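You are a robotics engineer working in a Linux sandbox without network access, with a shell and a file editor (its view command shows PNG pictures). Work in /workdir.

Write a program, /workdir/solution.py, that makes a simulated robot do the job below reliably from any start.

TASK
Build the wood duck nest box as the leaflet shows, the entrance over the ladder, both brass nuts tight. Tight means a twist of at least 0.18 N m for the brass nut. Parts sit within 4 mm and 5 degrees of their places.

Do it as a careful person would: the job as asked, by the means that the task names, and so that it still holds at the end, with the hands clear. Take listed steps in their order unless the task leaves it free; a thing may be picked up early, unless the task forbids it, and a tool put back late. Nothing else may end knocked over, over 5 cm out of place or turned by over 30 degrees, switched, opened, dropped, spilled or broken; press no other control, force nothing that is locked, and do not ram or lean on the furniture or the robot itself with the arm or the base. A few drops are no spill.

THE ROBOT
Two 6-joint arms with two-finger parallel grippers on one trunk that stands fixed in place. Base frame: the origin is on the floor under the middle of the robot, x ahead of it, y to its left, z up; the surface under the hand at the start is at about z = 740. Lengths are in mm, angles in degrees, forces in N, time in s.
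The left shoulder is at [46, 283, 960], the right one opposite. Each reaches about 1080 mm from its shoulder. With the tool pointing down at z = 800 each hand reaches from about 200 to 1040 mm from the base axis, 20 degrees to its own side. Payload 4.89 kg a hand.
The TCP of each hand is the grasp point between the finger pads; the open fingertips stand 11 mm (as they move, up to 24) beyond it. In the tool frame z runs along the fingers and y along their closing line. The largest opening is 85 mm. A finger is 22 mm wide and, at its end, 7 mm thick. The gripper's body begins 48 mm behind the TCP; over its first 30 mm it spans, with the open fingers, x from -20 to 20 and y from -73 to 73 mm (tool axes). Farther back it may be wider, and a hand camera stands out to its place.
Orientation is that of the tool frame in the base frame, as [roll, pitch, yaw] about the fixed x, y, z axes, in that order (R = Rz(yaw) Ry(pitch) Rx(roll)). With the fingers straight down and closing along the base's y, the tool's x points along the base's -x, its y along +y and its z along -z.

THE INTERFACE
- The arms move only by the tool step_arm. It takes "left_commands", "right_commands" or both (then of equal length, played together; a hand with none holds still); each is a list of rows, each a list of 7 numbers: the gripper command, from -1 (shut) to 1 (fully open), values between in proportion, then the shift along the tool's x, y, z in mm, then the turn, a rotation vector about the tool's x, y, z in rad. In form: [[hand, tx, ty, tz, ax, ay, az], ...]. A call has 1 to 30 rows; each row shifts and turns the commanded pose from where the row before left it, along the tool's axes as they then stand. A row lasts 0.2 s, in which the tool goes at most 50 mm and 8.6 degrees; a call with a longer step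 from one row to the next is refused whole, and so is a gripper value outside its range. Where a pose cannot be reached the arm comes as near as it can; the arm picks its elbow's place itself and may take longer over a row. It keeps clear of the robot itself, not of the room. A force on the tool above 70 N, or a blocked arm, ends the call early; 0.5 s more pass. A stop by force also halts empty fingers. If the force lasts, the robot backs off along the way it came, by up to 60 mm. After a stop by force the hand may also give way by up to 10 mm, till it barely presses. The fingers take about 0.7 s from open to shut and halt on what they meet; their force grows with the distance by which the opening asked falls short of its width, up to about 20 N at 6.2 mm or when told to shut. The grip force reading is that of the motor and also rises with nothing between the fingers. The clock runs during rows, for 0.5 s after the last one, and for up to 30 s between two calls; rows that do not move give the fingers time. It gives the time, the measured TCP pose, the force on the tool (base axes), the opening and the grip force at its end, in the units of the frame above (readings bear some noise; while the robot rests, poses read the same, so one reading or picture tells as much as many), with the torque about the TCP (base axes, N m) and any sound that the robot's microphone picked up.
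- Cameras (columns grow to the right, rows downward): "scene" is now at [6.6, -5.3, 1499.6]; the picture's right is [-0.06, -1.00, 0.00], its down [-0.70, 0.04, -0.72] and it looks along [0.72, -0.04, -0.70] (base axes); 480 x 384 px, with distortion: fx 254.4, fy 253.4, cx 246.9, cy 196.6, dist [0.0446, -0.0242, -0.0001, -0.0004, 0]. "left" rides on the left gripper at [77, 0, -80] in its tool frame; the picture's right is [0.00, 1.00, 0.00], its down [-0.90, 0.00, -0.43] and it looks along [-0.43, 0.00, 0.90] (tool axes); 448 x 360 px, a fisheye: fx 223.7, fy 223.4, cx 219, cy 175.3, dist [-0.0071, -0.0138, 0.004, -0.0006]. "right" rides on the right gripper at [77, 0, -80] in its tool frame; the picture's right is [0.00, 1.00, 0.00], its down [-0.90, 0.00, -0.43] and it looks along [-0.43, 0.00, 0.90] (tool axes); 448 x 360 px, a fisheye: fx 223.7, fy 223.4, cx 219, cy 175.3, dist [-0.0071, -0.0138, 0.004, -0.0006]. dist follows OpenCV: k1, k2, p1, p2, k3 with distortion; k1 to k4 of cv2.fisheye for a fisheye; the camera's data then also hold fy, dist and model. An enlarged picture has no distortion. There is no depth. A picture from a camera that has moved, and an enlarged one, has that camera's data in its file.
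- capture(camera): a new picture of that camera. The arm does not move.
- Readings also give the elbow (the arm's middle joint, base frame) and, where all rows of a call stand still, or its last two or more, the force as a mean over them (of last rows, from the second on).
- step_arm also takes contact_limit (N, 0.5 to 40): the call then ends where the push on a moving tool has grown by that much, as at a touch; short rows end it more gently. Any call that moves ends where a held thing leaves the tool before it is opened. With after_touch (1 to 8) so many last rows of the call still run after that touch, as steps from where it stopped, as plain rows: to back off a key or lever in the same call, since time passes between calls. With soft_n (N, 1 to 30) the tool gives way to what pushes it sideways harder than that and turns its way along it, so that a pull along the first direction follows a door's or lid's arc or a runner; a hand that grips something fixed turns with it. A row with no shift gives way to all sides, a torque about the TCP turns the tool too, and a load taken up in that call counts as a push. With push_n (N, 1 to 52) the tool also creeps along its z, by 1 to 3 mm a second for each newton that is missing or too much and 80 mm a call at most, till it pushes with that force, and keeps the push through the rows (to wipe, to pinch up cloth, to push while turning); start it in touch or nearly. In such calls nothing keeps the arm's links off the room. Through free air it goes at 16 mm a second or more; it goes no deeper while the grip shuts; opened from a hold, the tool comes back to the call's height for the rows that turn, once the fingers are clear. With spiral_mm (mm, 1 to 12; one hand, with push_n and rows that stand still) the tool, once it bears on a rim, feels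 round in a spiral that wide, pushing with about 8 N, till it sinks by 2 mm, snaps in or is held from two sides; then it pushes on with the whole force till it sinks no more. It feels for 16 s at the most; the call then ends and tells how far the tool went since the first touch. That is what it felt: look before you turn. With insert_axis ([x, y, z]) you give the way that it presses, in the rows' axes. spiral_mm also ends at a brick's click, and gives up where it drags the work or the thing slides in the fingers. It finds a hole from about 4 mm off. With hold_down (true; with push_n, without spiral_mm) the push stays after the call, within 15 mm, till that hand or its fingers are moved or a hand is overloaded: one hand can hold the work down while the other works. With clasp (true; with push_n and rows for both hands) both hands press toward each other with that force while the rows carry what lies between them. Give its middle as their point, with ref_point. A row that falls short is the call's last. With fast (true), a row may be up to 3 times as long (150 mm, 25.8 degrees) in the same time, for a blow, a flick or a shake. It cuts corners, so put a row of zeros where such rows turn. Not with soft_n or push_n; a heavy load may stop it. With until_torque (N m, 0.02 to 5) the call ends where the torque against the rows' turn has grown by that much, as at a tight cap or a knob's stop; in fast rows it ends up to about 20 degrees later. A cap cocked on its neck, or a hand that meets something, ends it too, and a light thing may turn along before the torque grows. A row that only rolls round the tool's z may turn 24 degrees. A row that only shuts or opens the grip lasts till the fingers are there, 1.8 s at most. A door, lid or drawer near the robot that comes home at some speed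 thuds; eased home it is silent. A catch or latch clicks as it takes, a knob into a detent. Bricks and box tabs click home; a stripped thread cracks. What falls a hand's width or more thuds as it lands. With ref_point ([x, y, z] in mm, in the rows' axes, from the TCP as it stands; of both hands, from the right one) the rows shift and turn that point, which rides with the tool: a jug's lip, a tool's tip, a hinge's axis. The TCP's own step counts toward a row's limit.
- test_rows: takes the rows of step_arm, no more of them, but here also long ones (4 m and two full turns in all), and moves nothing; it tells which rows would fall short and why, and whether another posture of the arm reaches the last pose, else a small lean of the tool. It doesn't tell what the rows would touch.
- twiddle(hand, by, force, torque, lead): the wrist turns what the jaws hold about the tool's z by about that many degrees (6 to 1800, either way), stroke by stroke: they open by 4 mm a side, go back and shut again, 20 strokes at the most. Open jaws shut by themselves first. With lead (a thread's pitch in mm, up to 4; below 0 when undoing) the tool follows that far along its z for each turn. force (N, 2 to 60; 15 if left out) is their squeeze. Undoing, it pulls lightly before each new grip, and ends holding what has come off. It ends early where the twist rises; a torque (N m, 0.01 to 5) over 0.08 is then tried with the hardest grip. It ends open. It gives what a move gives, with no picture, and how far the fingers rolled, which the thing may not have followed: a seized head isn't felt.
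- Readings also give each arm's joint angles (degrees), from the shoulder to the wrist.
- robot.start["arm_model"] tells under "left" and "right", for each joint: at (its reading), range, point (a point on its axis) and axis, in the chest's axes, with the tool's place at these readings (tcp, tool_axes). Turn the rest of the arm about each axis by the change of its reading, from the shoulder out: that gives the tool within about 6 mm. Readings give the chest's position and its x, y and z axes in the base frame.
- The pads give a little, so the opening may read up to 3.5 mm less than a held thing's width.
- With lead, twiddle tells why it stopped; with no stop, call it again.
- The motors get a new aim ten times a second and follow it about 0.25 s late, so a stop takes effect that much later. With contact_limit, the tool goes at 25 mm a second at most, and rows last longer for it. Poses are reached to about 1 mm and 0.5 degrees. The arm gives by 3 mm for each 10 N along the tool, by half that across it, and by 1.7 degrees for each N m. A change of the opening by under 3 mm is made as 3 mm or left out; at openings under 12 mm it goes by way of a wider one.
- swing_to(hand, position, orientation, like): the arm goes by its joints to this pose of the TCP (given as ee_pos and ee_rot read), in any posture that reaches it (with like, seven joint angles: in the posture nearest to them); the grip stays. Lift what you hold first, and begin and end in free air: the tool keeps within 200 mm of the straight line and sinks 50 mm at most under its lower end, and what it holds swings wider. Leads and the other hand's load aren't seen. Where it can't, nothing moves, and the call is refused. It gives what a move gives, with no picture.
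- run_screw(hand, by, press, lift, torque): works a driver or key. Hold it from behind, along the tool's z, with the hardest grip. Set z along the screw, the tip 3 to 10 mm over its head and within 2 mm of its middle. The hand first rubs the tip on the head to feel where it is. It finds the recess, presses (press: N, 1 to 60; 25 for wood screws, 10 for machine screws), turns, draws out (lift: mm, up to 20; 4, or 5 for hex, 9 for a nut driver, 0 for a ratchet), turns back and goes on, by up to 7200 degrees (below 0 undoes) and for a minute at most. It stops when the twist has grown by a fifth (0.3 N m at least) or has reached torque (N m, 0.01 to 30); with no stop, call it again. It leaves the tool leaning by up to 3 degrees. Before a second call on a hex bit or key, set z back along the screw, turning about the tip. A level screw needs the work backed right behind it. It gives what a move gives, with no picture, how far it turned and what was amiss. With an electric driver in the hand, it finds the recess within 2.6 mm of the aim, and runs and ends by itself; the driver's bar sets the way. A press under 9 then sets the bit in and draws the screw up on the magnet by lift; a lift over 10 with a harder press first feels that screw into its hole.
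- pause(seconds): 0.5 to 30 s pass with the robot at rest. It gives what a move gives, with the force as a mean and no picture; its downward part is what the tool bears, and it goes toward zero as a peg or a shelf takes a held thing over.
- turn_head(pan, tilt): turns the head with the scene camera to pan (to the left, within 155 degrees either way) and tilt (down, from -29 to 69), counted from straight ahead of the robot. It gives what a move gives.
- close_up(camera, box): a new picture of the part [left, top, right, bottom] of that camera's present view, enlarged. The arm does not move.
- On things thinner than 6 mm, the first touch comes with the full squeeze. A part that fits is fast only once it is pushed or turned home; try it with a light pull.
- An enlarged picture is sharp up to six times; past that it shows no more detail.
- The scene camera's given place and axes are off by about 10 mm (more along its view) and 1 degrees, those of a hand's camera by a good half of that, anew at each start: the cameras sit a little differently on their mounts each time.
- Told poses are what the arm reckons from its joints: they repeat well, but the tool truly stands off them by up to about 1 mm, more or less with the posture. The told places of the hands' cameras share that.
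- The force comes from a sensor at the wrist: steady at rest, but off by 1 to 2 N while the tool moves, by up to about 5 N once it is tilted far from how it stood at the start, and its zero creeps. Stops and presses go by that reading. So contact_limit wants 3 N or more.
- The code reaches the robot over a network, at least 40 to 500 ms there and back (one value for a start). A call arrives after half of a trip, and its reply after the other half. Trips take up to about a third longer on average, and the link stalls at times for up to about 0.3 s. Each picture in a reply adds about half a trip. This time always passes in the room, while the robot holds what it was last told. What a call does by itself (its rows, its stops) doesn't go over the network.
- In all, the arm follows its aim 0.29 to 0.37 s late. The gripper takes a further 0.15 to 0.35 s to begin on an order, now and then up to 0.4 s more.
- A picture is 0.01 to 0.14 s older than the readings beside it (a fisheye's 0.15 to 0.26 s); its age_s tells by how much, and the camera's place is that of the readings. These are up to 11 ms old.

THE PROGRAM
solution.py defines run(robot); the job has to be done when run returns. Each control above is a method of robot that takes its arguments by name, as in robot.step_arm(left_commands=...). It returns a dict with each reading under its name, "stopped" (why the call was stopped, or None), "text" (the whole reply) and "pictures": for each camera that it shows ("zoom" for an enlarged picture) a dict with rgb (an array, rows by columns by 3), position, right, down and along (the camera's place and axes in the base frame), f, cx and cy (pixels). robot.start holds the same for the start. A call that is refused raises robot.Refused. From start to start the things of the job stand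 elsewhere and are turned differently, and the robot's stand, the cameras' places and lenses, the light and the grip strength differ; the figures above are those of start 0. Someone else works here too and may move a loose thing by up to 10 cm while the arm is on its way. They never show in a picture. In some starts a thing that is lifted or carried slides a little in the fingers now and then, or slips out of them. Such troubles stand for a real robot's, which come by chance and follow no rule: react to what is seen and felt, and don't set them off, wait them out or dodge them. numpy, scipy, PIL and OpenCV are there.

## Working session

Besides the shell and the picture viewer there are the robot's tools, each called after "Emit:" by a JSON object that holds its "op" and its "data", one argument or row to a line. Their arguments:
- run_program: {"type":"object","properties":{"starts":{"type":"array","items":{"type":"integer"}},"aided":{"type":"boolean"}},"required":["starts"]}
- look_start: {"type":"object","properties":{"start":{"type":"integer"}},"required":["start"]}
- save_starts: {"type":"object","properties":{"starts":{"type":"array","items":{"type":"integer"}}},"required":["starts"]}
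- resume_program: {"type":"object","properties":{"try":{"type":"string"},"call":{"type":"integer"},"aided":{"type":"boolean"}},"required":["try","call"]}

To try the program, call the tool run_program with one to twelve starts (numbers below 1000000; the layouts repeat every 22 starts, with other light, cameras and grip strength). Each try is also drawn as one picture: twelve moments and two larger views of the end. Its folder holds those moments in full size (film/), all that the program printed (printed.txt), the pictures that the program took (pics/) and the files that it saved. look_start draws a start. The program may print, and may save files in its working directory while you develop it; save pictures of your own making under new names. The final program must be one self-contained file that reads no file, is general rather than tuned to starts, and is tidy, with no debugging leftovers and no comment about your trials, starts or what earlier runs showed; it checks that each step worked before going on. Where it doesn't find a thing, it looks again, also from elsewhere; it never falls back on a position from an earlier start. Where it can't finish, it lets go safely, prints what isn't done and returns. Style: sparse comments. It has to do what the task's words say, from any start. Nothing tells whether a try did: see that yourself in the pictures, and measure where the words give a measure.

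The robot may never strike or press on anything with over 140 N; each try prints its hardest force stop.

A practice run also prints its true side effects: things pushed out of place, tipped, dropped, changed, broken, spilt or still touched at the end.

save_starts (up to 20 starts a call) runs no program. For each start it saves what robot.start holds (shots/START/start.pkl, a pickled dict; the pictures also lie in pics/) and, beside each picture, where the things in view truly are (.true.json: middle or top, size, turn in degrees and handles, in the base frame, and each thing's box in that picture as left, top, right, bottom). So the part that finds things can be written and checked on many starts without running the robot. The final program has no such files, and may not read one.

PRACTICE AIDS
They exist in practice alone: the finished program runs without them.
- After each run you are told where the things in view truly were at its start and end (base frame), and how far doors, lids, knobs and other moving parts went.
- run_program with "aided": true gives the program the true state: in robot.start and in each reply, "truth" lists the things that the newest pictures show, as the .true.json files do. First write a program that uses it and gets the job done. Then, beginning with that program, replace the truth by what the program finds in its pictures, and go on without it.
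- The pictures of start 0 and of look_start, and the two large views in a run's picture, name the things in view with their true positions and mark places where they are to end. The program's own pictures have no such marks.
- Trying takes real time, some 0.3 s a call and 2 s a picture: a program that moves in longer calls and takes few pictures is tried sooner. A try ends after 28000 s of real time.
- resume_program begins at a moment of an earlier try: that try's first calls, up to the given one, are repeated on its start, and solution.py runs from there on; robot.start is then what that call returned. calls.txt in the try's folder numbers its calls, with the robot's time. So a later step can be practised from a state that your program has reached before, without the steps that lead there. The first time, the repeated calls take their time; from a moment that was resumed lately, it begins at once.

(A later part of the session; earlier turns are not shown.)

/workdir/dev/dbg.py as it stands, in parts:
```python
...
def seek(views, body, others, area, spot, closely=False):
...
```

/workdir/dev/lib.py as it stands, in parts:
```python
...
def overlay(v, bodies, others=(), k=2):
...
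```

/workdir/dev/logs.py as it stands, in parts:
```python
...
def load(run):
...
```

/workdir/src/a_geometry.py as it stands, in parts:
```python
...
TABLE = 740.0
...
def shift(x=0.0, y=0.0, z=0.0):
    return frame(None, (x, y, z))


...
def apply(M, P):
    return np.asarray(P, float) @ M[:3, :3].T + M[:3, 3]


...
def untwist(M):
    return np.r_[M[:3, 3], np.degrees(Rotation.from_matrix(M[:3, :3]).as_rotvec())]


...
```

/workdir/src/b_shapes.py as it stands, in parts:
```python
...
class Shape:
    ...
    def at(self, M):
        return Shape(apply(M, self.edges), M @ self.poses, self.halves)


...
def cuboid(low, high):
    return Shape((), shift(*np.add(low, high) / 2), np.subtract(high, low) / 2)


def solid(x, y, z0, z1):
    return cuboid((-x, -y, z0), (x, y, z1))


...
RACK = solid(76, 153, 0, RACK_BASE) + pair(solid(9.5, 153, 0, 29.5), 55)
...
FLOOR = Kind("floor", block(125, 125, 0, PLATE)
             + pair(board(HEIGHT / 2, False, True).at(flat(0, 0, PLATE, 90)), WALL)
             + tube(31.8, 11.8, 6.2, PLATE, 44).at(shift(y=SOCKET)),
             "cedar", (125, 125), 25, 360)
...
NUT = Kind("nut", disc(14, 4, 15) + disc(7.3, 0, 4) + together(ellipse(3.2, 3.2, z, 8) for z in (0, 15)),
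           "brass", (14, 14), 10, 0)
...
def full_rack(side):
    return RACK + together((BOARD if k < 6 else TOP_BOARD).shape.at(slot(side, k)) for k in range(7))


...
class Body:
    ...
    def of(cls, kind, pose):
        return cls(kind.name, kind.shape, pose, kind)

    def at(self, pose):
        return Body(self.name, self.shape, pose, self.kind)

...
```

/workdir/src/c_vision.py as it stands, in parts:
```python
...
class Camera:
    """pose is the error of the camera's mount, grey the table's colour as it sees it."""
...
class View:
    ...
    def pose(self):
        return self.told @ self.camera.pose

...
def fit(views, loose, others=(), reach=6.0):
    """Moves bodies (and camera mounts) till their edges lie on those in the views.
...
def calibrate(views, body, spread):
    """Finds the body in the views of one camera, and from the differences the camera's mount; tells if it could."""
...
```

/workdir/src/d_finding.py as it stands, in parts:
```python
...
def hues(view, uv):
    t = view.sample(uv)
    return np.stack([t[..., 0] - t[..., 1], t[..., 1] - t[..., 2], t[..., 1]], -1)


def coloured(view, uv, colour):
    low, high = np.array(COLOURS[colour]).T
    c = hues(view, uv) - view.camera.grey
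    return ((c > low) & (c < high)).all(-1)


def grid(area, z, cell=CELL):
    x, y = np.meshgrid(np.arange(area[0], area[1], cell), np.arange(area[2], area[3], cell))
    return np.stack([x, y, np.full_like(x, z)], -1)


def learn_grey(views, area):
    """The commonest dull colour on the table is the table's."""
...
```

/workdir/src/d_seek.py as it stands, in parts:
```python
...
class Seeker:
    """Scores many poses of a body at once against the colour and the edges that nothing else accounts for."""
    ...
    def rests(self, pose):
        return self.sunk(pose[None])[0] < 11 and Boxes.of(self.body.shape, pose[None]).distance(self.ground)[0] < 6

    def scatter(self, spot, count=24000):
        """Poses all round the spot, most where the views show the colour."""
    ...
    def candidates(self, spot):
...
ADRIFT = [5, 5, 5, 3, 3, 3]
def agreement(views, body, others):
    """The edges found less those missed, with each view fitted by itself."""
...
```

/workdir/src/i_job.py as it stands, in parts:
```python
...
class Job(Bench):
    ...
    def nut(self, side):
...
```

```bash
cd /workdir; cat dev/hook.py dev/rec.py dev/dbg.py dev/y10.py dev/y7.py dev/lib.py; cat src/g_grips.py
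```

```text
if QUICK:
    def _tighten(self, hand, grip):
        self.release(hand, shift(z=22) @ self.tool(hand))
    Job.tighten = _tighten
if DROPS:
    _play = Job.play
    def _dropping(self, hand, poses, opening=None, rest=0, **options):
        rnd = LOG.setdefault('rnd', np.random.default_rng(int(self.start['pictures']['scene']['rgb'].sum()) + SEED))
        body = self.held[hand] and self.held[hand][0]
        if body and body.kind is not FLOOR and DROP_NAME in body.name and not options and len(poses) > 9 and LOG.get('dropped') != LOG['k'] and LOG['k'] in DROP_STEPS and rnd.random() < DROPS * (1 if 'board' in body.name else 2):
            LOG['dropped'] = LOG['k']
            row = int(min(3 + rnd.exponential(5), len(poses) - 1))
            _play(self, hand, poses[:row], opening)
            say('  LETTING GO (test) of', body.name, 'row', row, 'of', len(poses), _v(body.pose[:3, 3]), f'{yaw_of(body.pose):.0f}')
            self.held[hand] = None
            self.grip(hand, self.ajar[hand] + 10)
            try:
                self.play(hand, poses[row:row + 3], rest=3)
            except Exception:
                pass
            self.grip(hand, 0)
            raise Lost('test drop')
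        return _play(self, hand, poses, opening, rest, **options)
    Job.play = _dropping

class Recorder:
    def __init__(self, robot):
        import pickle
        self._r, self.Refused, self.start = robot, robot.Refused, robot.start
        self._f = open('log.pkl', 'wb'); self._p = pickle; self.n = 0
        self._put('start', {}, robot.start)
    def _put(self, name, kw, res):
        out = dict(res) if isinstance(res, dict) else res
        if isinstance(out, dict) and 'pictures' in out:
            out['pictures'] = {c: {**p, 'rgb': cv2.imencode('.png', np.ascontiguousarray(p['rgb']))[1]} for c, p in out['pictures'].items()}
        self._p.dump((name, kw, out), self._f); self._f.flush()
    def __getattr__(self, name):
        def call(**kw):
            res = getattr(self._r, name)(**kw); self.n += 1
            self._put(name, kw, res); return res
        return call


# ================= development only
import pickle, io, base64, zlib, traceback, time as _time
class _P(pickle.Pickler):
    def persistent_id(self, o):
        if isinstance(o, Recorder): return 'ROBOT'
        return _NAMES.get(id(o))
class _U(pickle.Unpickler):
    def persistent_load(self, n): return None if n == 'ROBOT' else globals()[n]
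def dumps(o):
    global _NAMES
    _NAMES = {id(v): k for k, v in globals().items() if isinstance(v, (Shape, Kind, Grips)) or isinstance(v, type) and v in (Shape, Body, Camera, View, Arm, Job, Plan, Boxes)}
    f = io.BytesIO(); _P(f).dump(o); return zlib.compress(f.getvalue(), 1)
def loads(b): return _U(io.BytesIO(zlib.decompress(b))).load()
LOG = {'on': False, 'rec': None, 'n0': 0}
def _v(a, n=1): return '[' + ' '.join(f'{x:.{n}f}' for x in a) + ']'
def say(*a): print(f"{LOG['rec'].n + LOG['n0']:4d}", *a, flush=True)
_fit = fit
def fit(views, loose, others=(), reach=6.0):
    if not LOG['on']: return _fit(views, loose, others, reach)
    for v in views: v.__dict__.pop('tones', None); v.__dict__.pop('slopes', None)
    with open('fits.pkl', 'ab') as f: pickle.dump((LOG['rec'].n + LOG['n0'], dumps((views, loose, list(others), reach))), f)
    before = {b: b.pose for b in loose}
    out = _fit(views, loose, others, reach)
    say('   fit', ' | '.join(f"{b.name} {_v(untwist(inv(before[b]) @ b.pose))} {out[b][0]:.2f}/{out[b][1]}" for b in out))
    return out
Job.force = lambda self, hand: np.array(self.state.get(f'{hand}_mean force', self.state[f'{hand}_wrist_force']))
def _wrap(name, after):
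    old = getattr(Job, name)
    def new(self, *a, **k):
        r = old(self, *a, **k); after(self, r, *a, **k); return r
    setattr(Job, name, new)
def _call(self, r, name, **k):
    hand = k.get('hand') or ('left' if 'left_commands' in k else 'right')
    opts = {a: b for a, b in k.items() if 'commands' not in a and a not in ('insert_axis', 'hand')}
    heard = [l for l in self.state['text'].split('\n') if 'heard' in l or 'sound' in l]
    if heard: say('   SOUND', heard)
    if r or name != 'step_arm' or 'push_n' in k:
        say('  ', name, hand, opts, _v(self.state[hand + '_ee_pos']), 'F', _v(self.force(hand)), 'gap', self.gap(hand), '->', 'CONTACT' if r and 'as much as was asked' in r else r, '|', self.state.get('fingers rolled', ''))
_wrap('call', _call)
def _gname(g): return next(k for k, v in globals().items() if v is g)
_wrap('take', lambda s, r, b, p: say('  took', b.name, _gname(p.grips), p.hand, 'at', _v(b.pose[:3, 3]), f'{yaw_of(b.pose):.0f}', _v(b.pose[:3, 2], 2), 'grip', _v(p.grip[:3, 3]), _v(p.grip[:3, 2], 2), 'off', _v(untwist(inv(p.grip) @ s.held[p.hand][1])), 'gap', s.gap(p.hand)))
_wrap('seat', lambda s, r, h, goal, *a, **k: say('  seat', r, _v(untwist(inv(goal) @ s.held[h][0].pose)), 'box', _v(s.box.pose[:3, 3]), f'{yaw_of(s.box.pose):.1f}'))
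_wrap('set_down', lambda s, r, h, goal: say('  set down at', _v(goal[:3, 3]), f'{yaw_of(goal):.0f}', _v(goal[:3, 2], 2)))
_wrap('install', lambda s, r, b, *a, **k: say('  installed', b.name, _v(untwist(r))))
_seek = seek
def seek(views, body, others, area, spot, closely=False):
    for v in views: v.__dict__.pop('tones', None); v.__dict__.pop('slopes', None)
    open(f"seek{LOG['rec'].n + LOG['n0']}.bin", 'wb').write(dumps((views, body, others, area, spot)))
    on, LOG['on'] = LOG['on'], False
    ok = _seek(views, body, others, area, spot, closely)
    LOG['on'] = on
    mid = apply(body.pose, body.shape.edges.reshape(-1, 3).mean(0))
    say('  SEEK', body.name, ok, 'spot', _v(spot, 0), 'middle', _v(mid), f'{yaw_of(body.pose):.0f}', 'x', _v(body.pose[:3, 0], 2), 'z', _v(body.pose[:3, 2], 2))
    return ok
def run(robot):
    robot = LOG['rec'] = Recorder(robot); first = 0
    if CHECKPOINT:
        first, LOG['n0'], job = loads(base64.b64decode(CHECKPOINT)); job.robot = robot; job.state = robot.start
        for b in job.nuts.values(): b.shape = NUT.shape
    else:
        job = Job(robot)
    try:
        for k, (name, step) in enumerate(job.steps()):
            if k < first: continue
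            LOG['on'] = k > 0
            job.state = {a: b for a, b in job.state.items() if a != 'pictures'}
            open(f'check{k}.bin', 'wb').write(dumps((k, robot.n + LOG['n0'], job)))
            say(f"== {k} {name}  t={job.state['clock']:.0f} real={_time.time() % 100000:.0f}")
            if k >= LAST: return
            LOG['k'] = k
            step()
            if k == 0: say(' | '.join(f"{b.name} {_v(b.pose[:2, 3], 0)} {yaw_of(b.pose):.0f}" for b in job.things if 'board' not in b.name), _v(job.area, 0))
        end = 'ALL DONE'
    except Failed as e:
        end = f'FAILED {e}'
    except Exception:
        end = traceback.format_exc()
    LOG['k'] = 99
    job.clear_hands()
    print('PADDING' + '-' * 2500); say(end)
import sys; ARGS2=sys.argv[1:]; sys.argv=['x']
from t_redo import *
for a in ARGS2:
    run,k,n=a.split(':'); k=int(k); job,b,views=at_seek(run,k,int(n)); t=time.time()
    if run.endswith('95'):
        V,body,others,area,spot=fitlog.loads(open(f'/workdir/runs/{run}/seek{n}.bin','rb').read()); seek(V,body,others,area,spot); b.pose=body.pose
        job.nuts['right'].pose=flat(617,-615,740,0); job.nuts['left'].pose=flat(617,615,740,0)
    print(a,play(job,k,19),round(time.time()-t),'s',' | '.join(job.log),flush=True)
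DEBUG=True
from fitlog import *
ims=[]
for a in sys.argv[1:]:
    run,n=a.split(':')
    views,body,others,area,spot=loads(open(f'../runs/{run}/seek{n}.bin','rb').read())
    row=[cv2.resize(v.rgb[...,::-1],(448,392)) for v in views]; row+=[row[0]*0]*(3-len(row))
    ims.append(np.hstack(row))
cv2.imwrite('v/a.png',np.vstack(ims))
import sys, glob, pickle, time, json
sys.path.insert(0,'/workdir/dev')
from logs import *; from mont import mont
for _f in sorted(glob.glob('/workdir/src/[a-y]_*.py')): exec(compile(open(_f).read(),_f,'exec'))
np.set_printoptions(precision=2,suppress=True,linewidth=170)
def mkviews(run, mounts=None):
    cams={c:Camera(c) for c in ('left','right','scene')}
    for c in cams:
        if mounts: cams[c].pose=mounts[c]
    V=[]
    for p in pics(run):
        v=View(p,cams[p['cam']],p['state'].get(p['cam']+'_finger_gap',85)); v.n=p['n']; v.truth=p['truth']; v.state=p['state']; V.append(v)
    return V
RUNS=['006_start0','006_start2','006_start4']+[f'007_start{s}' for s in (1,5,7,9,10,12,13,14,15,16,17,18)]
def overlay(v, bodies, others=(), k=2):
    im=cv2.resize(v.rgb[...,::-1].copy(),None,fx=k,fy=k,interpolation=cv2.INTER_CUBIC)
    for b in bodies:
        P,D=edge_points(v,b,list(bodies)+list(others))
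        if not len(P): continue
        _,_,uv,nrm,sl=edge_geometry(v,b.pose,P,D)
        off,st=edge_search(v,uv,nrm,np.full(len(P),3.))
        for p,o,s in zip(uv,off,st):
            cv2.circle(im,tuple(np.round(((p+.5)*k-.5)*8).astype(int)),9,(0,255,0) if abs(o)<1.2 and s>.06 else (255,0,255),-1,cv2.LINE_AA,3)
    return im
def rectify(v, M, W, H, s):
    a,b=np.meshgrid(np.arange(-W*s,W*s)/s,np.arange(-H*s,H*s)/s)
    uv=v.project(apply(M,np.stack([a,-b,a*0],-1))).astype('f4')
    o=cv2.remap(v.rgb[...,::-1].copy(),uv[...,0],uv[...,1],cv2.INTER_CUBIC)
    for k in range(-W//10*10,W+1,10): cv2.line(o,(int((k+W)*s),0),(int((k+W)*s),8 if k%50 else 20),(255,255,255))
    for k in range(-H//10*10,H+1,10): cv2.line(o,(0,int((k+H)*s)),(8 if k%50 else 20,int((k+H)*s)),(255,255,255))
    return o
DEBUG=True


# ---------------------------------------------------------------- ways to hold the parts

# poses: the tool's, in the part's axes; width: the part's, between the pads; opening: that of the approach
Grips = collections.namedtuple("Grips", "poses costs width opening")
Plan = collections.namedtuple("Plan", "hand grips grip goal")
HOVER = 55.0


def raised(tools, distance):
    """Tool poses drawn up in the plane of the pads."""
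    closing, out = tools[..., :3, 1], tools.copy()
    out[..., :3, 3] += distance * unit(UP - closing[..., 2:] * closing)
    return out


def in_sight(grip, marks):
    x, _, z = apply(inv(grip), marks).T
    return ((x > 22) & (x - 77 < 0.29 * (z + 80))).any()


def pinches(shape, width, opening, lowest, spots, tilts, yaws=(0, 180), marks=None, axes=(np.eye(4),), scale=45):
    """Grips at the spots along x of the axes, fingertips down to lowest; best deep and with a mark in sight."""
    poses, costs = [], []
    for base, x, z, yaw, tilt in itertools.product(axes, spots, np.ravel(lowest), yaws, tilts):
        lean = math.radians(tilt)
        pose = (base @ flat(x, 0, z + 6 * math.cos(lean) + 11 * abs(math.sin(lean)), yaw) @ rot("y", tilt) @ DOWN
                @ shift(z=6 - fingertip(width)))
        poses.append(pose)
        blind = marks is not None and not in_sight(pose, marks)
        costs.append((x / scale) ** 2 + (z - np.min(lowest)) / 2 + 2.0 * blind)
    poses = np.array(poses)
    free = Boxes.of(fingers_shape(opening) + HAND_BODY, poses).distance(Boxes.of(shape, np.eye(4))) > 1
    return Grips(poses[free], np.array(costs)[free], width, opening)


def biting(grips, depth):
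    """Those grips on a board whose pads reach that far beyond its middle plane."""
    y = grips.poses[:, 1]
    keep = (y[:, 3] + fingertip(grips.width) * y[:, 2]) * np.sign(y[:, 2]) + 11 * np.abs(y[:, 0]) > depth
    return grips._replace(poses=grips.poses[keep], costs=grips.costs[keep])


def presses(body):
    """Ways to set both fingertips on a part that lies flat."""
    height = apply(body.pose, body.shape.edges)[..., 2].max() - TABLE
    top, rim = (12, 42) if body.kind is ROOF else (height, 0)
    gap, length = 22 if body.kind.colour == "pale" else 60, body.kind.half[0]
    spots = [flat(x, -rim, 0, 90) for x in steps(length - 50, 30)] + [shift(20 - length)]
    spots += [flat(42 - length, 0, 0, yaw) for yaw in steps(45, 15)]
    lying, poses, costs = inv(body.pose) @ levelled(body.pose @ shift(*body.centre), TABLE + top), [], []
    if height < 35 and body.kind is not NUT:
        for side, spot, tilt in itertools.product((0, 180), spots, (20, 28, 36, 44)):
            poses.append(lying @ rot("z", side) @ spot @ shift(z=11 * math.sin(math.radians(tilt)))
                         @ rot("y", -tilt) @ DOWN @ shift(z=-fingertip(gap)))
            costs.append(10 + abs(spot[0, 3]) / 45 + abs(tilt - 28) / 16)
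    return Grips(np.reshape(poses, (-1, 4, 4)), np.array(costs), 0, gap)


def both_ends(x, z):
    return [(-x, 0, z), (x, 0, z)]


def ends_up(z):
    return [shift(z=z) @ rot("y", turn) for turn in (90, -90)]


WALL_GRIPS = pinches(BOARD.shape, THICK, 30, HEIGHT - 29, steps(66, 11), steps(42, 7), marks=both_ends(106, HEIGHT))
TOP_GRIPS = pinches(TOP_BOARD.shape, THICK, 30, 35, steps(45, 3), steps(42, 7), marks=both_ends(106, 55))
LADDER_GRIPS = pinches(LADDER.shape, 50, 66, 2.5, steps(75, 15), steps(60, 5), marks=[(-100, 0, 9)])
PLUMB_GRIPS = pinches(STANDING.at(FOOT), 18, 64, 176, [0], steps(30, 10), axes=[FOOT])
ROOF_GRIPS = pinches(ROOF.shape, 20, 38, 14.5, steps(40, 10), steps(42, 7), marks=both_ends(WALL + 6, 12))
BATTEN_GRIPS = pinches(BATTEN.shape, 44, 60, 2, steps(40, 10), steps(35, 7), marks=both_ends(WALL + 6, 12))
NUT_GRIPS = pinches(NUT.shape, 28, 42, 2, [0], steps(50, 5), range(0, 360, 15))
UPRIGHT_GRIPS = pinches(NUT.shape, 28, 46, 2, [0], [0], range(0, 360, 15))
FLOOR_GRIPS = pinches(FLOOR.shape, THICK, 34, 22, steps(60, 20), steps(45, 15),
                      axes=[flat(x, 0, PLATE, 90) for x in (-WALL, WALL)])

# For parts that have fallen: a board by a corner tab, its stud, its edges or an end; the ladder by two cleats or
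# its faces; a nut by its faces.
ASKEW = [side * tilt for side in (1, -1) for tilt in (35, 45, 55, 65, 78, 90)]
TAB = LENGTH / 2 - WALL - NOTCH
TAB_GRIPS = pinches(BOARD.shape, TAB, 24, (87, 94), steps(7, 3.5), [*steps(24, 12), *ASKEW], scale=7, axes=[
    flip @ flat(side * (LENGTH - TAB) / 2, 0, 0, 90) for side in (1, -1) for flip in either_side_up(BOARD)])
STUD_GRIPS = biting(pinches(TOP_BOARD.shape, 6, 22, 60, steps(7.5, 1.5), ASKEW, scale=7, axes=[rot("z", 90)]), 4.4)
EDGE_GRIPS = pinches(TOP_BOARD.shape, 55, 68, -4, (-40, -20, 20, 40), steps(40, 10), axes=[
    shift(z=27.5) @ rot("x", turn) for turn in (90, -90)])
END_GRIPS = pinches(BOARD.shape, THICK, 30, 88, steps(15, 15), ASKEW, axes=ends_up(HEIGHT / 2))
TOP_END_GRIPS = pinches(TOP_BOARD.shape, THICK, 30, 92, steps(10, 10), ASKEW, axes=ends_up(40))
CLEAT_GRIPS = pinches(LADDER.shape, 31, 38, 14.5, steps(10, 10), steps(30, 10), axes=[
    flat(x, 0, 0, 90) for x in (-17.5, 5.5, 28.6)])
RUNG_GRIPS = pinches(LADDER.shape, 18, 30, 3, (-18, 5, 28, 52, 75), steps(60, 10), axes=[
    shift(z=9) @ rot("x", turn) for turn in (90, -90)])
OVERTURNED = shift(z=15) @ rot("x", 180)
BOSS_GRIPS = pinches(NUT.shape, 28, 42, 1.5, [0], steps(50, 10), range(0, 360, 15), axes=[OVERTURNED])
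FACE_GRIPS = pinches(NUT.shape, 15, 28, (-8, -3), [0], [0], axes=[
    shift(z=7.5) @ rot("z", yaw) @ rot("x", 90) for yaw in range(0, 360, 15)])
HOLDS = {
    BOARD.name: [WALL_GRIPS, TAB_GRIPS, END_GRIPS],
    ENTRANCE.name: [WALL_GRIPS, TAB_GRIPS, END_GRIPS],
    TOP_BOARD.name: [TOP_GRIPS, STUD_GRIPS, TOP_END_GRIPS, EDGE_GRIPS],
    LADDER.name: [LADDER_GRIPS, CLEAT_GRIPS],
    ROOF.name: [ROOF_GRIPS],
    BATTEN.name: [BATTEN_GRIPS],
    NUT.name: [NUT_GRIPS, BOSS_GRIPS, FACE_GRIPS],
}
```

```bash
cd /workdir; cat runs/028_start132/pics/447_zoom.json; echo; cat dev/logs.py dev/fitlog.py dev/t_redo.py; cat src/f_rig.py
```

```text
{"position": [792.4, -233.1, 925.8], "right": [0.1895, 0.9305, 0.3134], "down": [0.9701, -0.2267, 0.0861], "along": [0.1511, 0.2878, -0.9456], "f": 1631.8, "cx": 223.8, "cy": 60.4, "age_s": 0.206}
import pickle, cv2, numpy as np
def load(run):
    out=[]
    with open(f'/workdir/runs/{run}/log.pkl','rb') as f:
        while True:
            try: name,kw,res=pickle.load(f)
            except EOFError: break
            if isinstance(res,dict):
                for p in res.get('pictures',{}).values(): p['rgb']=cv2.imdecode(p['rgb'],1)
            out.append((name,kw,res))
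    return out
def pics(run):
    out=[]; last=None
    for n,(name,kw,res) in enumerate(load(run)):
        if isinstance(res,dict):
            if 'left_ee_pos' in res: last=res
            for c,p in res.get('pictures',{}).items():
                out.append(dict(p, n=n, cam=kw.get('camera',c), state=last, truth=res.get('truth'), zoom=c=='zoom'))
    return out
from lib import *
import io, zlib, __main__
OLD={'WALL_BOARD':BOARD.shape,'ENTRANCE':ENTRANCE.shape,'TOP_BOARD':TOP_BOARD.shape}
class U(pickle.Unpickler):
    old=False
    def persistent_load(s,n): return None if n=='ROBOT' else OLD[n] if s.old and n in OLD else globals().get(n)
    def find_class(s,m,n): return globals()[n] if n in ('Shape','Body','Camera','View','Arm','Job','Plan','Boxes','Kind','Grips') else super().find_class(m,n)
def loads(b,old=False):
    u=U(io.BytesIO(zlib.decompress(b))); u.old=old; return u.load()
def fits(run):
    out=[]
    with open(f'/workdir/runs/{run}/fits.pkl','rb') as f:
        while True:
            try: n,b=pickle.load(f)
            except EOFError: return out
            out.append((n,*loads(b,run<'018')))
def truths(run):
    T={}
    with open(f'/workdir/runs/{run}/log.pkl','rb') as f:
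        n=0
        while True:
            try: name,kw,res=pickle.load(f)
            except EOFError: return T
            T[n]=res.get('truth') or []; n+=1
def mend(bodies):
    for b in bodies:
        for k in (BOARD,ENTRANCE,TOP_BOARD):
            if b.name==k.name: b.kind=k
"""t_redo.py RUN:STEP:SEEK ... : plans on from the pose found in that seek (fake robot)"""
import sys; ARGS=sys.argv[1:]; sys.argv=['x']
from t_step import *
import io,contextlib
def at_seek(run,k,n):
    job=resume(run,k); job.shunned=[]
    views,body,others,area,spot=fitlog.loads(open(f'/workdir/runs/{run}/seek{n}.bin','rb').read())
    line=[l for l in open(f'/workdir/runs/{run}/printed.txt') if l.startswith(f'{n:4d}   SEEK')][0]
    g=lambda key:np.array(line.split(f' {key} [')[1].split(']')[0].split(),float)
    x,z=unit(g('x')),unit(g('z')); y=unit(np.cross(z,x)); R=np.c_[np.cross(y,z),y,z]
    pose=frame(R,g('middle')-R@body.shape.edges.reshape(-1,3).mean(0))
    same=[t for t in job.things if t.name==body.name]
    if body.kind is NUT and len(same)<len([o for o in others if o.name=='nut'])+1:
        b=[t for t in job.nuts.values() if t not in job.things][0]; job.things.append(b)
    else: b=max(same,key=lambda t:min([np.abs(t.pose-o.pose).max() for o in others if o.name==body.name],default=0))
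    b.pose=pose
    return job,b,views
if __name__=='__main__':
  for a in ARGS:
    run,k,n=a.split(':'); k=int(k); job,b,views=at_seek(run,k,int(n)); t=time.time()
    job.persist=lambda b,a:a()
    print(a,play(job,k,k+1),round(time.time()-t),'s',' | '.join(job.log),flush=True)


# ---------------------------------------------------------------- moving and looking

LATE = 4  # rows from a slip till it is felt
WIDE, WHOLE = [99, 5, 339, 215], [94, 10, 344, 260]


class Lost(Failed):
    """The part is no longer in the hand."""


class Rig:
    """The robot, with what is known of the things around it and in its hands."""

    def __init__(self, robot):
        self.robot, self.start, self.state = robot, robot.start, robot.start
        self.arms = {h: Arm(h, robot.start) for h in HANDS}
        self.cameras = {name: Camera(name) for name in HANDS + ("scene",)}
        self.opening = dict.fromkeys(HANDS, 85.0)
        self.held = dict.fromkeys(HANDS)
        self.table = Body("table", solid(600, 900, -60, 0), shift(1100, 0, TABLE))
        self.things, self.shunned = [], []

    def call(self, name, **arguments):
        try:
            self.state = getattr(self.robot, name)(**arguments)
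        except self.robot.Refused as why:
            raise Failed(f"{name} was refused: {why}") from why
        for hand in HANDS:
            if self.held[hand]:
                body, grip = self.held[hand]
                body.pose = self.tool(hand) @ inv(grip)
        return self.state["stopped"]

    def tool(self, hand):
        turn = Rotation.from_euler("xyz", self.state[f"{hand}_ee_rot"], degrees=True)
        return frame(turn.as_matrix(), self.state[f"{hand}_ee_pos"])

    def gap(self, hand):
        return self.state.get(f"{hand}_finger_gap")

    # -- planning

    def bulk(self, hand, poses, gap, load=None):
        arm = self.arms[hand]
        parts = [arm.links(arm.joints(poses)[0]), Boxes.of(HAND_BODY + fingers_shape(gap), poses)]
        return Boxes.join(parts + ([Boxes.of(load[0].shape, poses @ inv(load[1]))] if load else []))

    def obstacles(self, without=(), other_than=None):
        """The table and the things on it; with other_than, also the other arm."""
        parts = [Boxes.of(b.shape, b.pose) for b in [self.table] + self.things if b not in without]
        if other_than:
            hand = HANDS[other_than == "left"]
            parts.append(self.bulk(hand, self.tool(hand), self.gap(hand)))
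        return Boxes.join(parts)

    def clearance(self, hand, poses, gap, obstacles, load=None):
        chunks = np.array_split(poses, len(poses) // 250 + 1)
        return np.concatenate([self.bulk(hand, c, gap, load).distance(obstacles) for c in chunks if len(c)] or [[]])

    def route(self, hand, start, goal, gap, load, obstacles):
        """A fine path of tool poses that keeps clear of the obstacles, or None."""
        arm = self.arms[hand]
        ends, room = arm.joints(np.array([start, goal]))
        if room[1] < 0:
            return None
        stations = np.array([
            shift(*(unit((arm.base - M[:3, 3]) * (1, 1, 0)) * pull + (0, side, up))) @ M
            for M in arm.tool(np.linspace(*ends, 3)) for up in (0, 50, 120, 220, 330, 450)
            for pull in (-50, 0, 90, 200, 330) for side in (0, 130 * arm.mirror[1])]
            + [M @ shift(z=-back) for M in (start, goal) for back in (50, 100, 180)])
        q, room = arm.joints(stations)
        q = np.r_[ends, q[room > 3]]
        poses = arm.tool(q)
        free = self.clearance(hand, poses, gap, obstacles, load)
        if free[1] < 0:
            return None
        keep = np.r_[True, True, free[2:] > 22]
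        q, tcp = q[keep], poses[keep, :3, 3]
        cost = np.maximum(np.linalg.norm(tcp[:, None] - tcp, axis=2) / 45, np.abs(q[:, None] - q).max(2) / 8) + 1.0
        if load:
            cost += np.maximum(tcp[:2, 0].min() - tcp[:, 0], 0) / 15
        legs = {}
        for _ in range(1200):
            nodes = shortest(cost, 0, 1)
            if nodes is None:
                break
            for i, j in zip(nodes, nodes[1:]):
                if (i, j) not in legs:
                    path = arm.tool(np.linspace(q[i], q[j], int(cost[i, j] * 3)))
                    away = np.linalg.norm(path[:, None, :3, 3] - tcp[:2], axis=2)
                    needed = np.minimum((free[:2] - 1.5 + 0.15 * np.maximum(away - 45, 0)).min(1), 20)
                    if (self.clearance(hand, path, gap, obstacles, load) < needed).any():
                        cost[i, j] = np.inf
                        cost[:, [i, j]] += 0.15
                        break
                    legs[i, j] = path
            else:
                return [legs[leg] for leg in zip(nodes, nodes[1:])]
        return None

    # -- moving

    def play(self, hand, poses, opening=None, rest=0, **options):
        """Sends the tool through the poses, one a row; gives the reason if it was stopped."""
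        if opening is not None:
            self.opening[hand] = opening
        moves = np.r_[strides(np.r_[[self.tool(hand)], poses]), np.zeros((rest, 6))]
        rows = [[self.opening[hand] / 42.5 - 1, *map(float, move)] for move in moves]
        for k in range(0, len(rows), 30):
            stopped = self.call("step_arm", **{f"{hand}_commands": rows[k:k + 30]}, **options)
            if self.held[hand] and (self.gap(hand) < 1.5 or "left the tool" in str(stopped)):
                row = np.linalg.norm(np.array(poses)[:, :3, 3] - self.tool(hand)[:3, 3], axis=1).argmin()
                raise self.slip(hand, poses[max(row - LATE, 0)])
            if stopped:
                return stopped
        return None

    def slip(self, hand, where):
        """What has become of the part that gave way in the fingers; it may still hang by a thinner end."""
        body, grip = self.held[hand]
        if self.grip(hand, 0) > 2.5:
            self.held[hand] = body, inv(shift(z=-35) @ body.pose) @ self.tool(hand)
            return Failed(f"the {body.name} slid down in the {hand} hand")
        self.held[hand], body.pose = None, where @ inv(grip)
        return Lost(f"the {body.name} slipped out of the {hand} hand")

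    def straight(self, start, goal, step=30.0):
        return paced(between(start, goal, 1), step, step / 5.5)

    def line(self, hand, goal, step=30.0, **options):
        return self.play(hand, self.straight(self.tool(hand), goal, step), **options)

    def go(self, hand, goal, opening=None, by=()):
        """Moves straight through the poses in by, then round all obstacles to the goal."""
        start, poses = self.tool(hand), []
        for pose in by:
            poses.append(self.straight(start, pose))
            start = pose
        load = self.held[hand]
        obstacles = self.obstacles([load[0]] if load else [], hand)
        legs = self.route(hand, start, goal, opening or self.gap(hand), load, obstacles)
        if legs is None:
            self.shunned.append(goal)
            raise Failed(f"no clear way for the {hand} arm")
        poses += [paced(leg) for leg in legs]
        stopped = self.play(hand, np.concatenate(poses), opening, rest=1)
        if stopped:
            self.shunned.append(goal)
            raise Failed(f"the {hand} arm was stopped on its way: {stopped}")

    def grip(self, hand, opening):
        self.opening[hand] = opening
        self.call("step_arm", **{f"{hand}_commands": [[opening / 42.5 - 1, 0, 0, 0, 0, 0, 0]]})
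        return self.gap(hand)

    # -- looking

    def look(self, name, box=None):
        """A picture from that camera, or of a part of its view."""
        reply = self.robot.capture(camera=name) if box is None else self.robot.close_up(camera=name, box=box)
        return View(reply["pictures"]["zoom" if box else name], self.cameras[name], self.gap(name))

    def look_at(self, name, points):
        """An enlarged picture of the part of the view that holds the points."""
        view = View(self.start["pictures"][name], self.cameras[name])
        if name in HANDS:
            view.told = self.tool(name) @ CAMERA
        size, uv = np.array(view.rgb.shape[1::-1]), view.project(points)
        low, high = np.clip([uv.min(0) - 6, uv.max(0) + 6], 0, size)
        half = np.clip((high - low) / 2, 30, 125)
        middle = np.clip((low + high) / 2, half, size - half)
        return self.look(name, [int(v) for v in np.r_[middle - half, middle + half]])
```

```bash
cd /workdir/dev; cat > z1.py <<'EOF'
from lib import *
from PIL import Image
RUN='028_start132'
cam=Camera('right')
def V(n,gap=42):
    d=json.load(open(f'../runs/{RUN}/pics/{n:03d}_zoom.json')); d['rgb']=np.array(Image.open(f'../runs/{RUN}/pics/{n:03d}_zoom.png').convert('RGB'))
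    v=View(d,cam,gap); v.own=[]; return v
vs=[V(n) for n in (16,18,21)]
c=np.mean([v.told[:3,3] for v in vs],0); print(c)
best=None
for x in (700,740,780):
    rack=Body('rack',full_rack(-1),shift(x,-335,TABLE))
    cam.pose=np.eye(4)
    if calibrate(vs,rack,[20,20,0,0,0,1]): break
print(rack.pose[:3,3],untwist(cam.pose))
x,y=rack.pose[0,3],rack.pose[1,3]+335
learn_grey(vs,(x-140,x+460,y-600,y+600))
rack.shape=RACK
box=Body('floor',solid(125,125,0,440),shift(682,0,TABLE),FLOOR)
others=[rack,box]; area=(x-170,1300,-700,700)
if __name__=='__main__':
  ims=[]
  for trio,last in (((441,443,445),447),((462,464,466),None),((475,477,479),481)):
    views=[V(n) for n in trio]; nut=Body.of(NUT,shift(820,-190,TABLE))
    t=time.time(); ok=seek(views,nut,others,area,np.array([820,-190,755.]),closely=True)
    print(ok,apply(nut.pose,nut.centre),nut.pose[:3,2],time.time()-t)
    row=[overlay(v,[nut],others,1) for v in views]
    if last:
        v=V(last); row.append(overlay(v,[nut],others,1))
        print(fit([v],{nut:[1,1,1,.5,.5,.5]},others,reach=4)[nut])
    row=[cv2.resize(r,(380,380)) for r in row]; row+=[row[0]*0]*(4-len(row))
    ims.append(np.hstack(row))
  cv2.imwrite('v/a.png',np.vstack(ims))
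EOF
python z1.py
```

```text
[ 729.87 -333.17 1187.53]
[ 739.09 -334.23  740.  ] [ 0.3  -0.07 12.89  0.22 -0.04 -0.08]
False [ 820.  -190.   747.5] [0. 0. 1.] 4.391178131103516
(0.21951219512195122, 82)
False [ 820.  -190.   747.5] [0. 0. 1.] 4.513595342636108
False [ 820.  -190.   747.5] [0. 0. 1.] 4.372971057891846
(0.2289156626506024, 83)
```

View /workdir/dev/v/a.png

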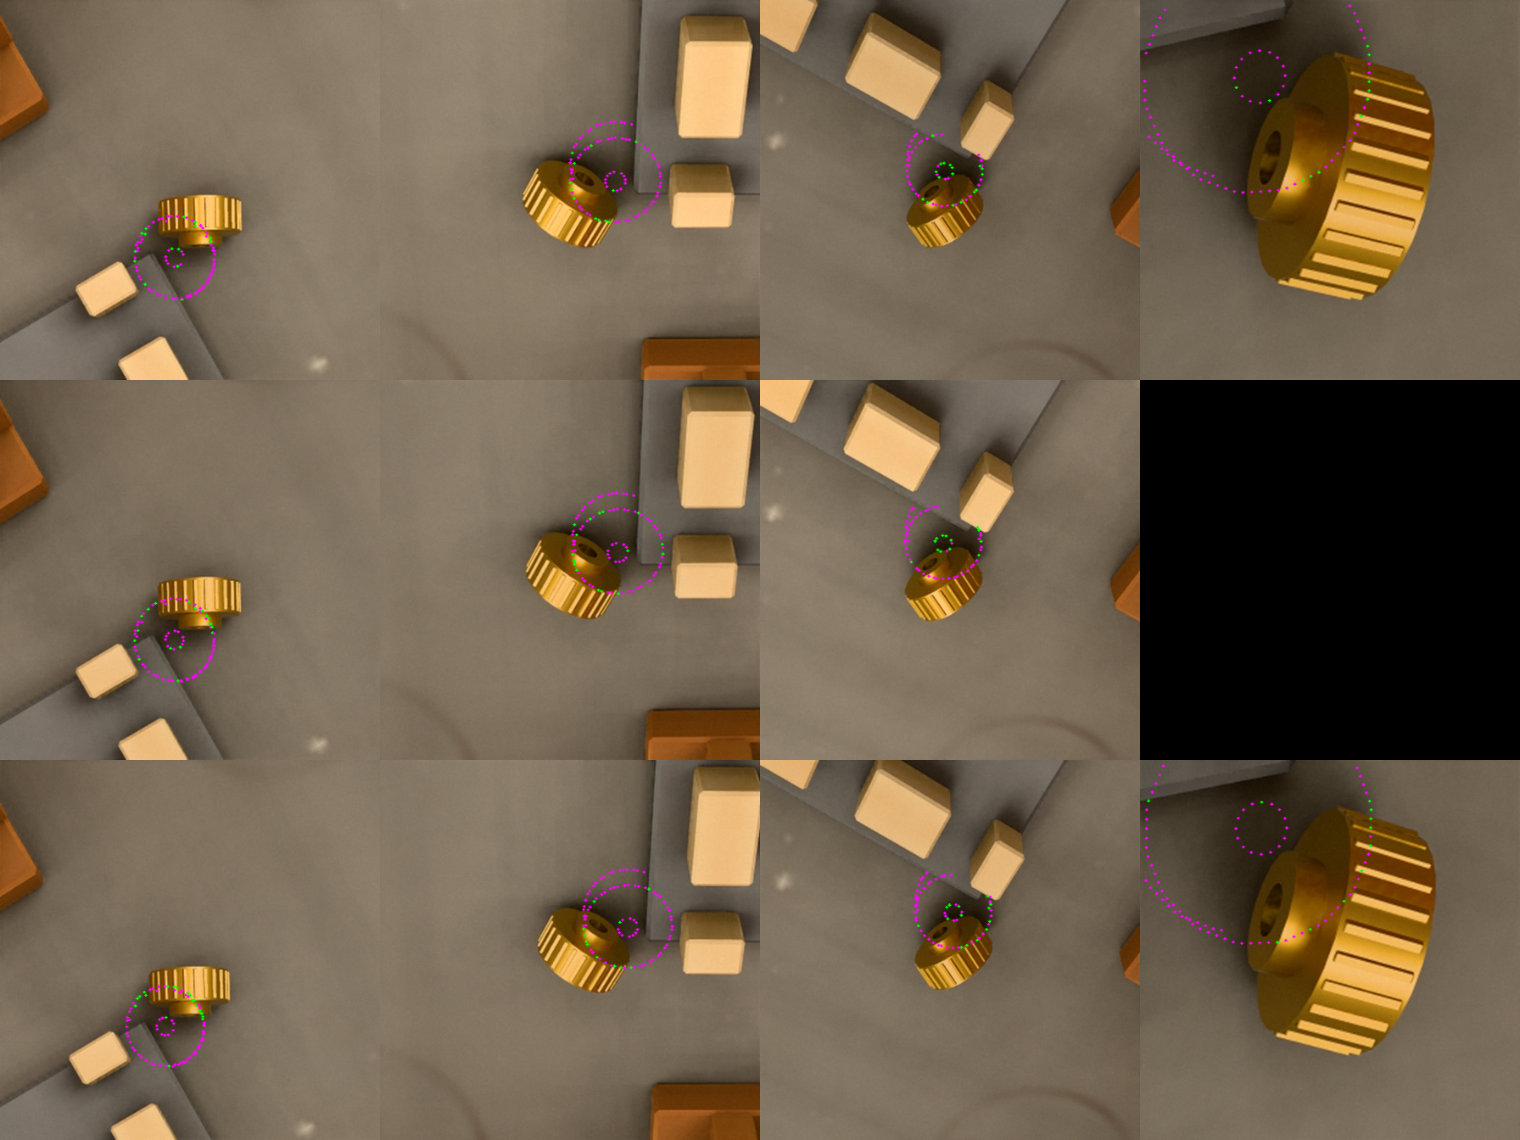

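```bash
cd /workdir/dev; cat > z2.py <<'EOF'
from z1 import *
near, far, right, left = area
table = Body("table", cuboid((near, right, -60), (far, left, 0)), shift(z=TABLE))
views=[V(n) for n in (441,443,445)]; nut=Body.of(NUT,shift(820,-190,TABLE)); spot=np.array([820,-190,755.])
S=Seeker(views,nut,others,table); ims=[]
for pose in S.candidates(spot)[:4]:
    tr=nut.at(pose); r=fit(views,{tr:ADRIFT},others,reach=6)[tr]
    print(apply(pose,nut.centre),pose[:3,2],'->',apply(tr.pose,nut.centre),tr.pose[:3,2],r,agreement(views,tr,others),S.rests(tr.pose))
    ims.append(np.hstack([cv2.resize(overlay(v,[tr],others,1),(380,380)) for v in views+[V(447)]]))
cv2.imwrite('v/a.png',np.vstack(ims[:3]))
EOF
python z2.py
```

```text
[ 729.87 -333.17 1187.53]
[ 739.09 -334.23  740.  ] [ 0.3  -0.07 12.89  0.22 -0.04 -0.08]
[ 837.49 -185.16  757.99] [-0.91  0.31 -0.29] -> [ 837.3  -185.41  757.13] [-0.91  0.29 -0.28] (0.555984555984556, 259) 0.08600000000000001 True
[ 835.36 -181.15  755.58] [-0.16  0.11 -0.98] -> [ 836.06 -180.52  754.03] [-0.17  0.15 -0.97] (0.5135802469135803, 405) 0.04079999999999999 True
[ 839.18 -183.81  756.62] [-0.89  0.45 -0.11] -> [ 839.13 -183.75  755.55] [-0.89  0.44 -0.14] (0.6058091286307054, 241) 0.07709999999999999 True
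[ 835.65 -181.54  755.71] [-0.43  0.01 -0.9 ] -> [ 835.72 -181.31  755.24] [-0.42 -0.01 -0.91] (0.5164835164835165, 364) 0.050599999999999964 True
```

View /workdir/dev/v/a.png

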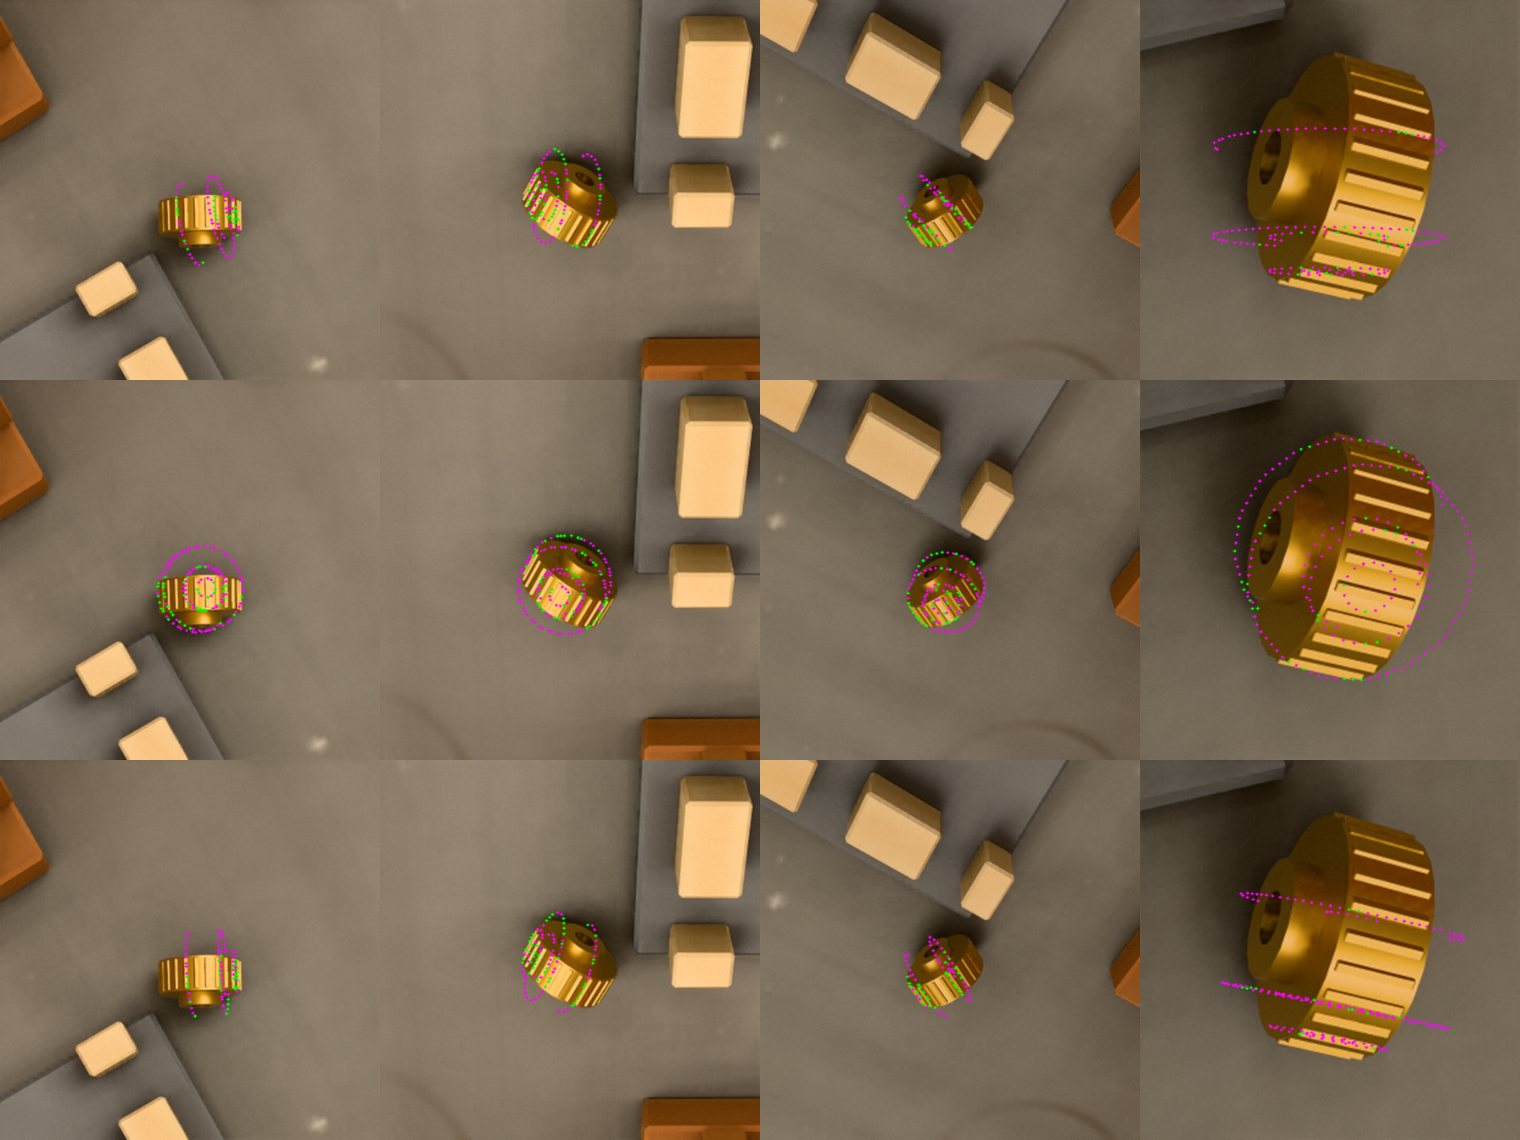

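```bash
cd /workdir/dev; cat > z3.py <<'EOF'
from z1 import *
import matplotlib; matplotlib.use('Agg'); import matplotlib.pyplot as plt
fig,ax=plt.subplots(3,5,figsize=(17,10))
for k,n in enumerate((441,443,445,447,69)):
    v=V(n); h,w=v.rgb.shape[:2]; uv=np.stack(np.meshgrid(np.arange(w),np.arange(h)),-1)
    m=coloured(v,uv,'brass'); im=v.rgb.copy(); im[m]=(0,255,0); ax[0,k].imshow(im)
    c=(hues(v,uv)-cam.grey).reshape(-1,3)[::5]; col=v.rgb.reshape(-1,3)[::5]/255
    ax[1,k].scatter(c[:,0],c[:,1],c=col,s=2); ax[1,k].set_xlim(-.2,.8); ax[1,k].set_ylim(-.2,1.8); ax[1,k].grid()
    ax[2,k].scatter(c[:,2],c[:,1],c=col,s=2); ax[2,k].set_xlim(-1.6,.8); ax[2,k].set_ylim(-.2,1.8); ax[2,k].grid()
plt.tight_layout(); plt.savefig('v/a.png',dpi=90)
EOF
python z3.py; ls ../runs/*/seek*.bin | wc -l; grep -h "SEEK nut" ../runs/*/printed.txt | wc -l
```

```text
[ 729.87 -333.17 1187.53]
[ 739.09 -334.23  740.  ] [ 0.3  -0.07 12.89  0.22 -0.04 -0.08]
592
307Traceback (most recent call last):
  File "/workdir/dev/z3.py", line 2, in <module>
    import matplotlib; matplotlib.use('Agg'); import matplotlib.pyplot as plt
    ^^^^^^^^^^^^^^^^^
ModuleNotFoundError: No module named 'matplotlib'
```

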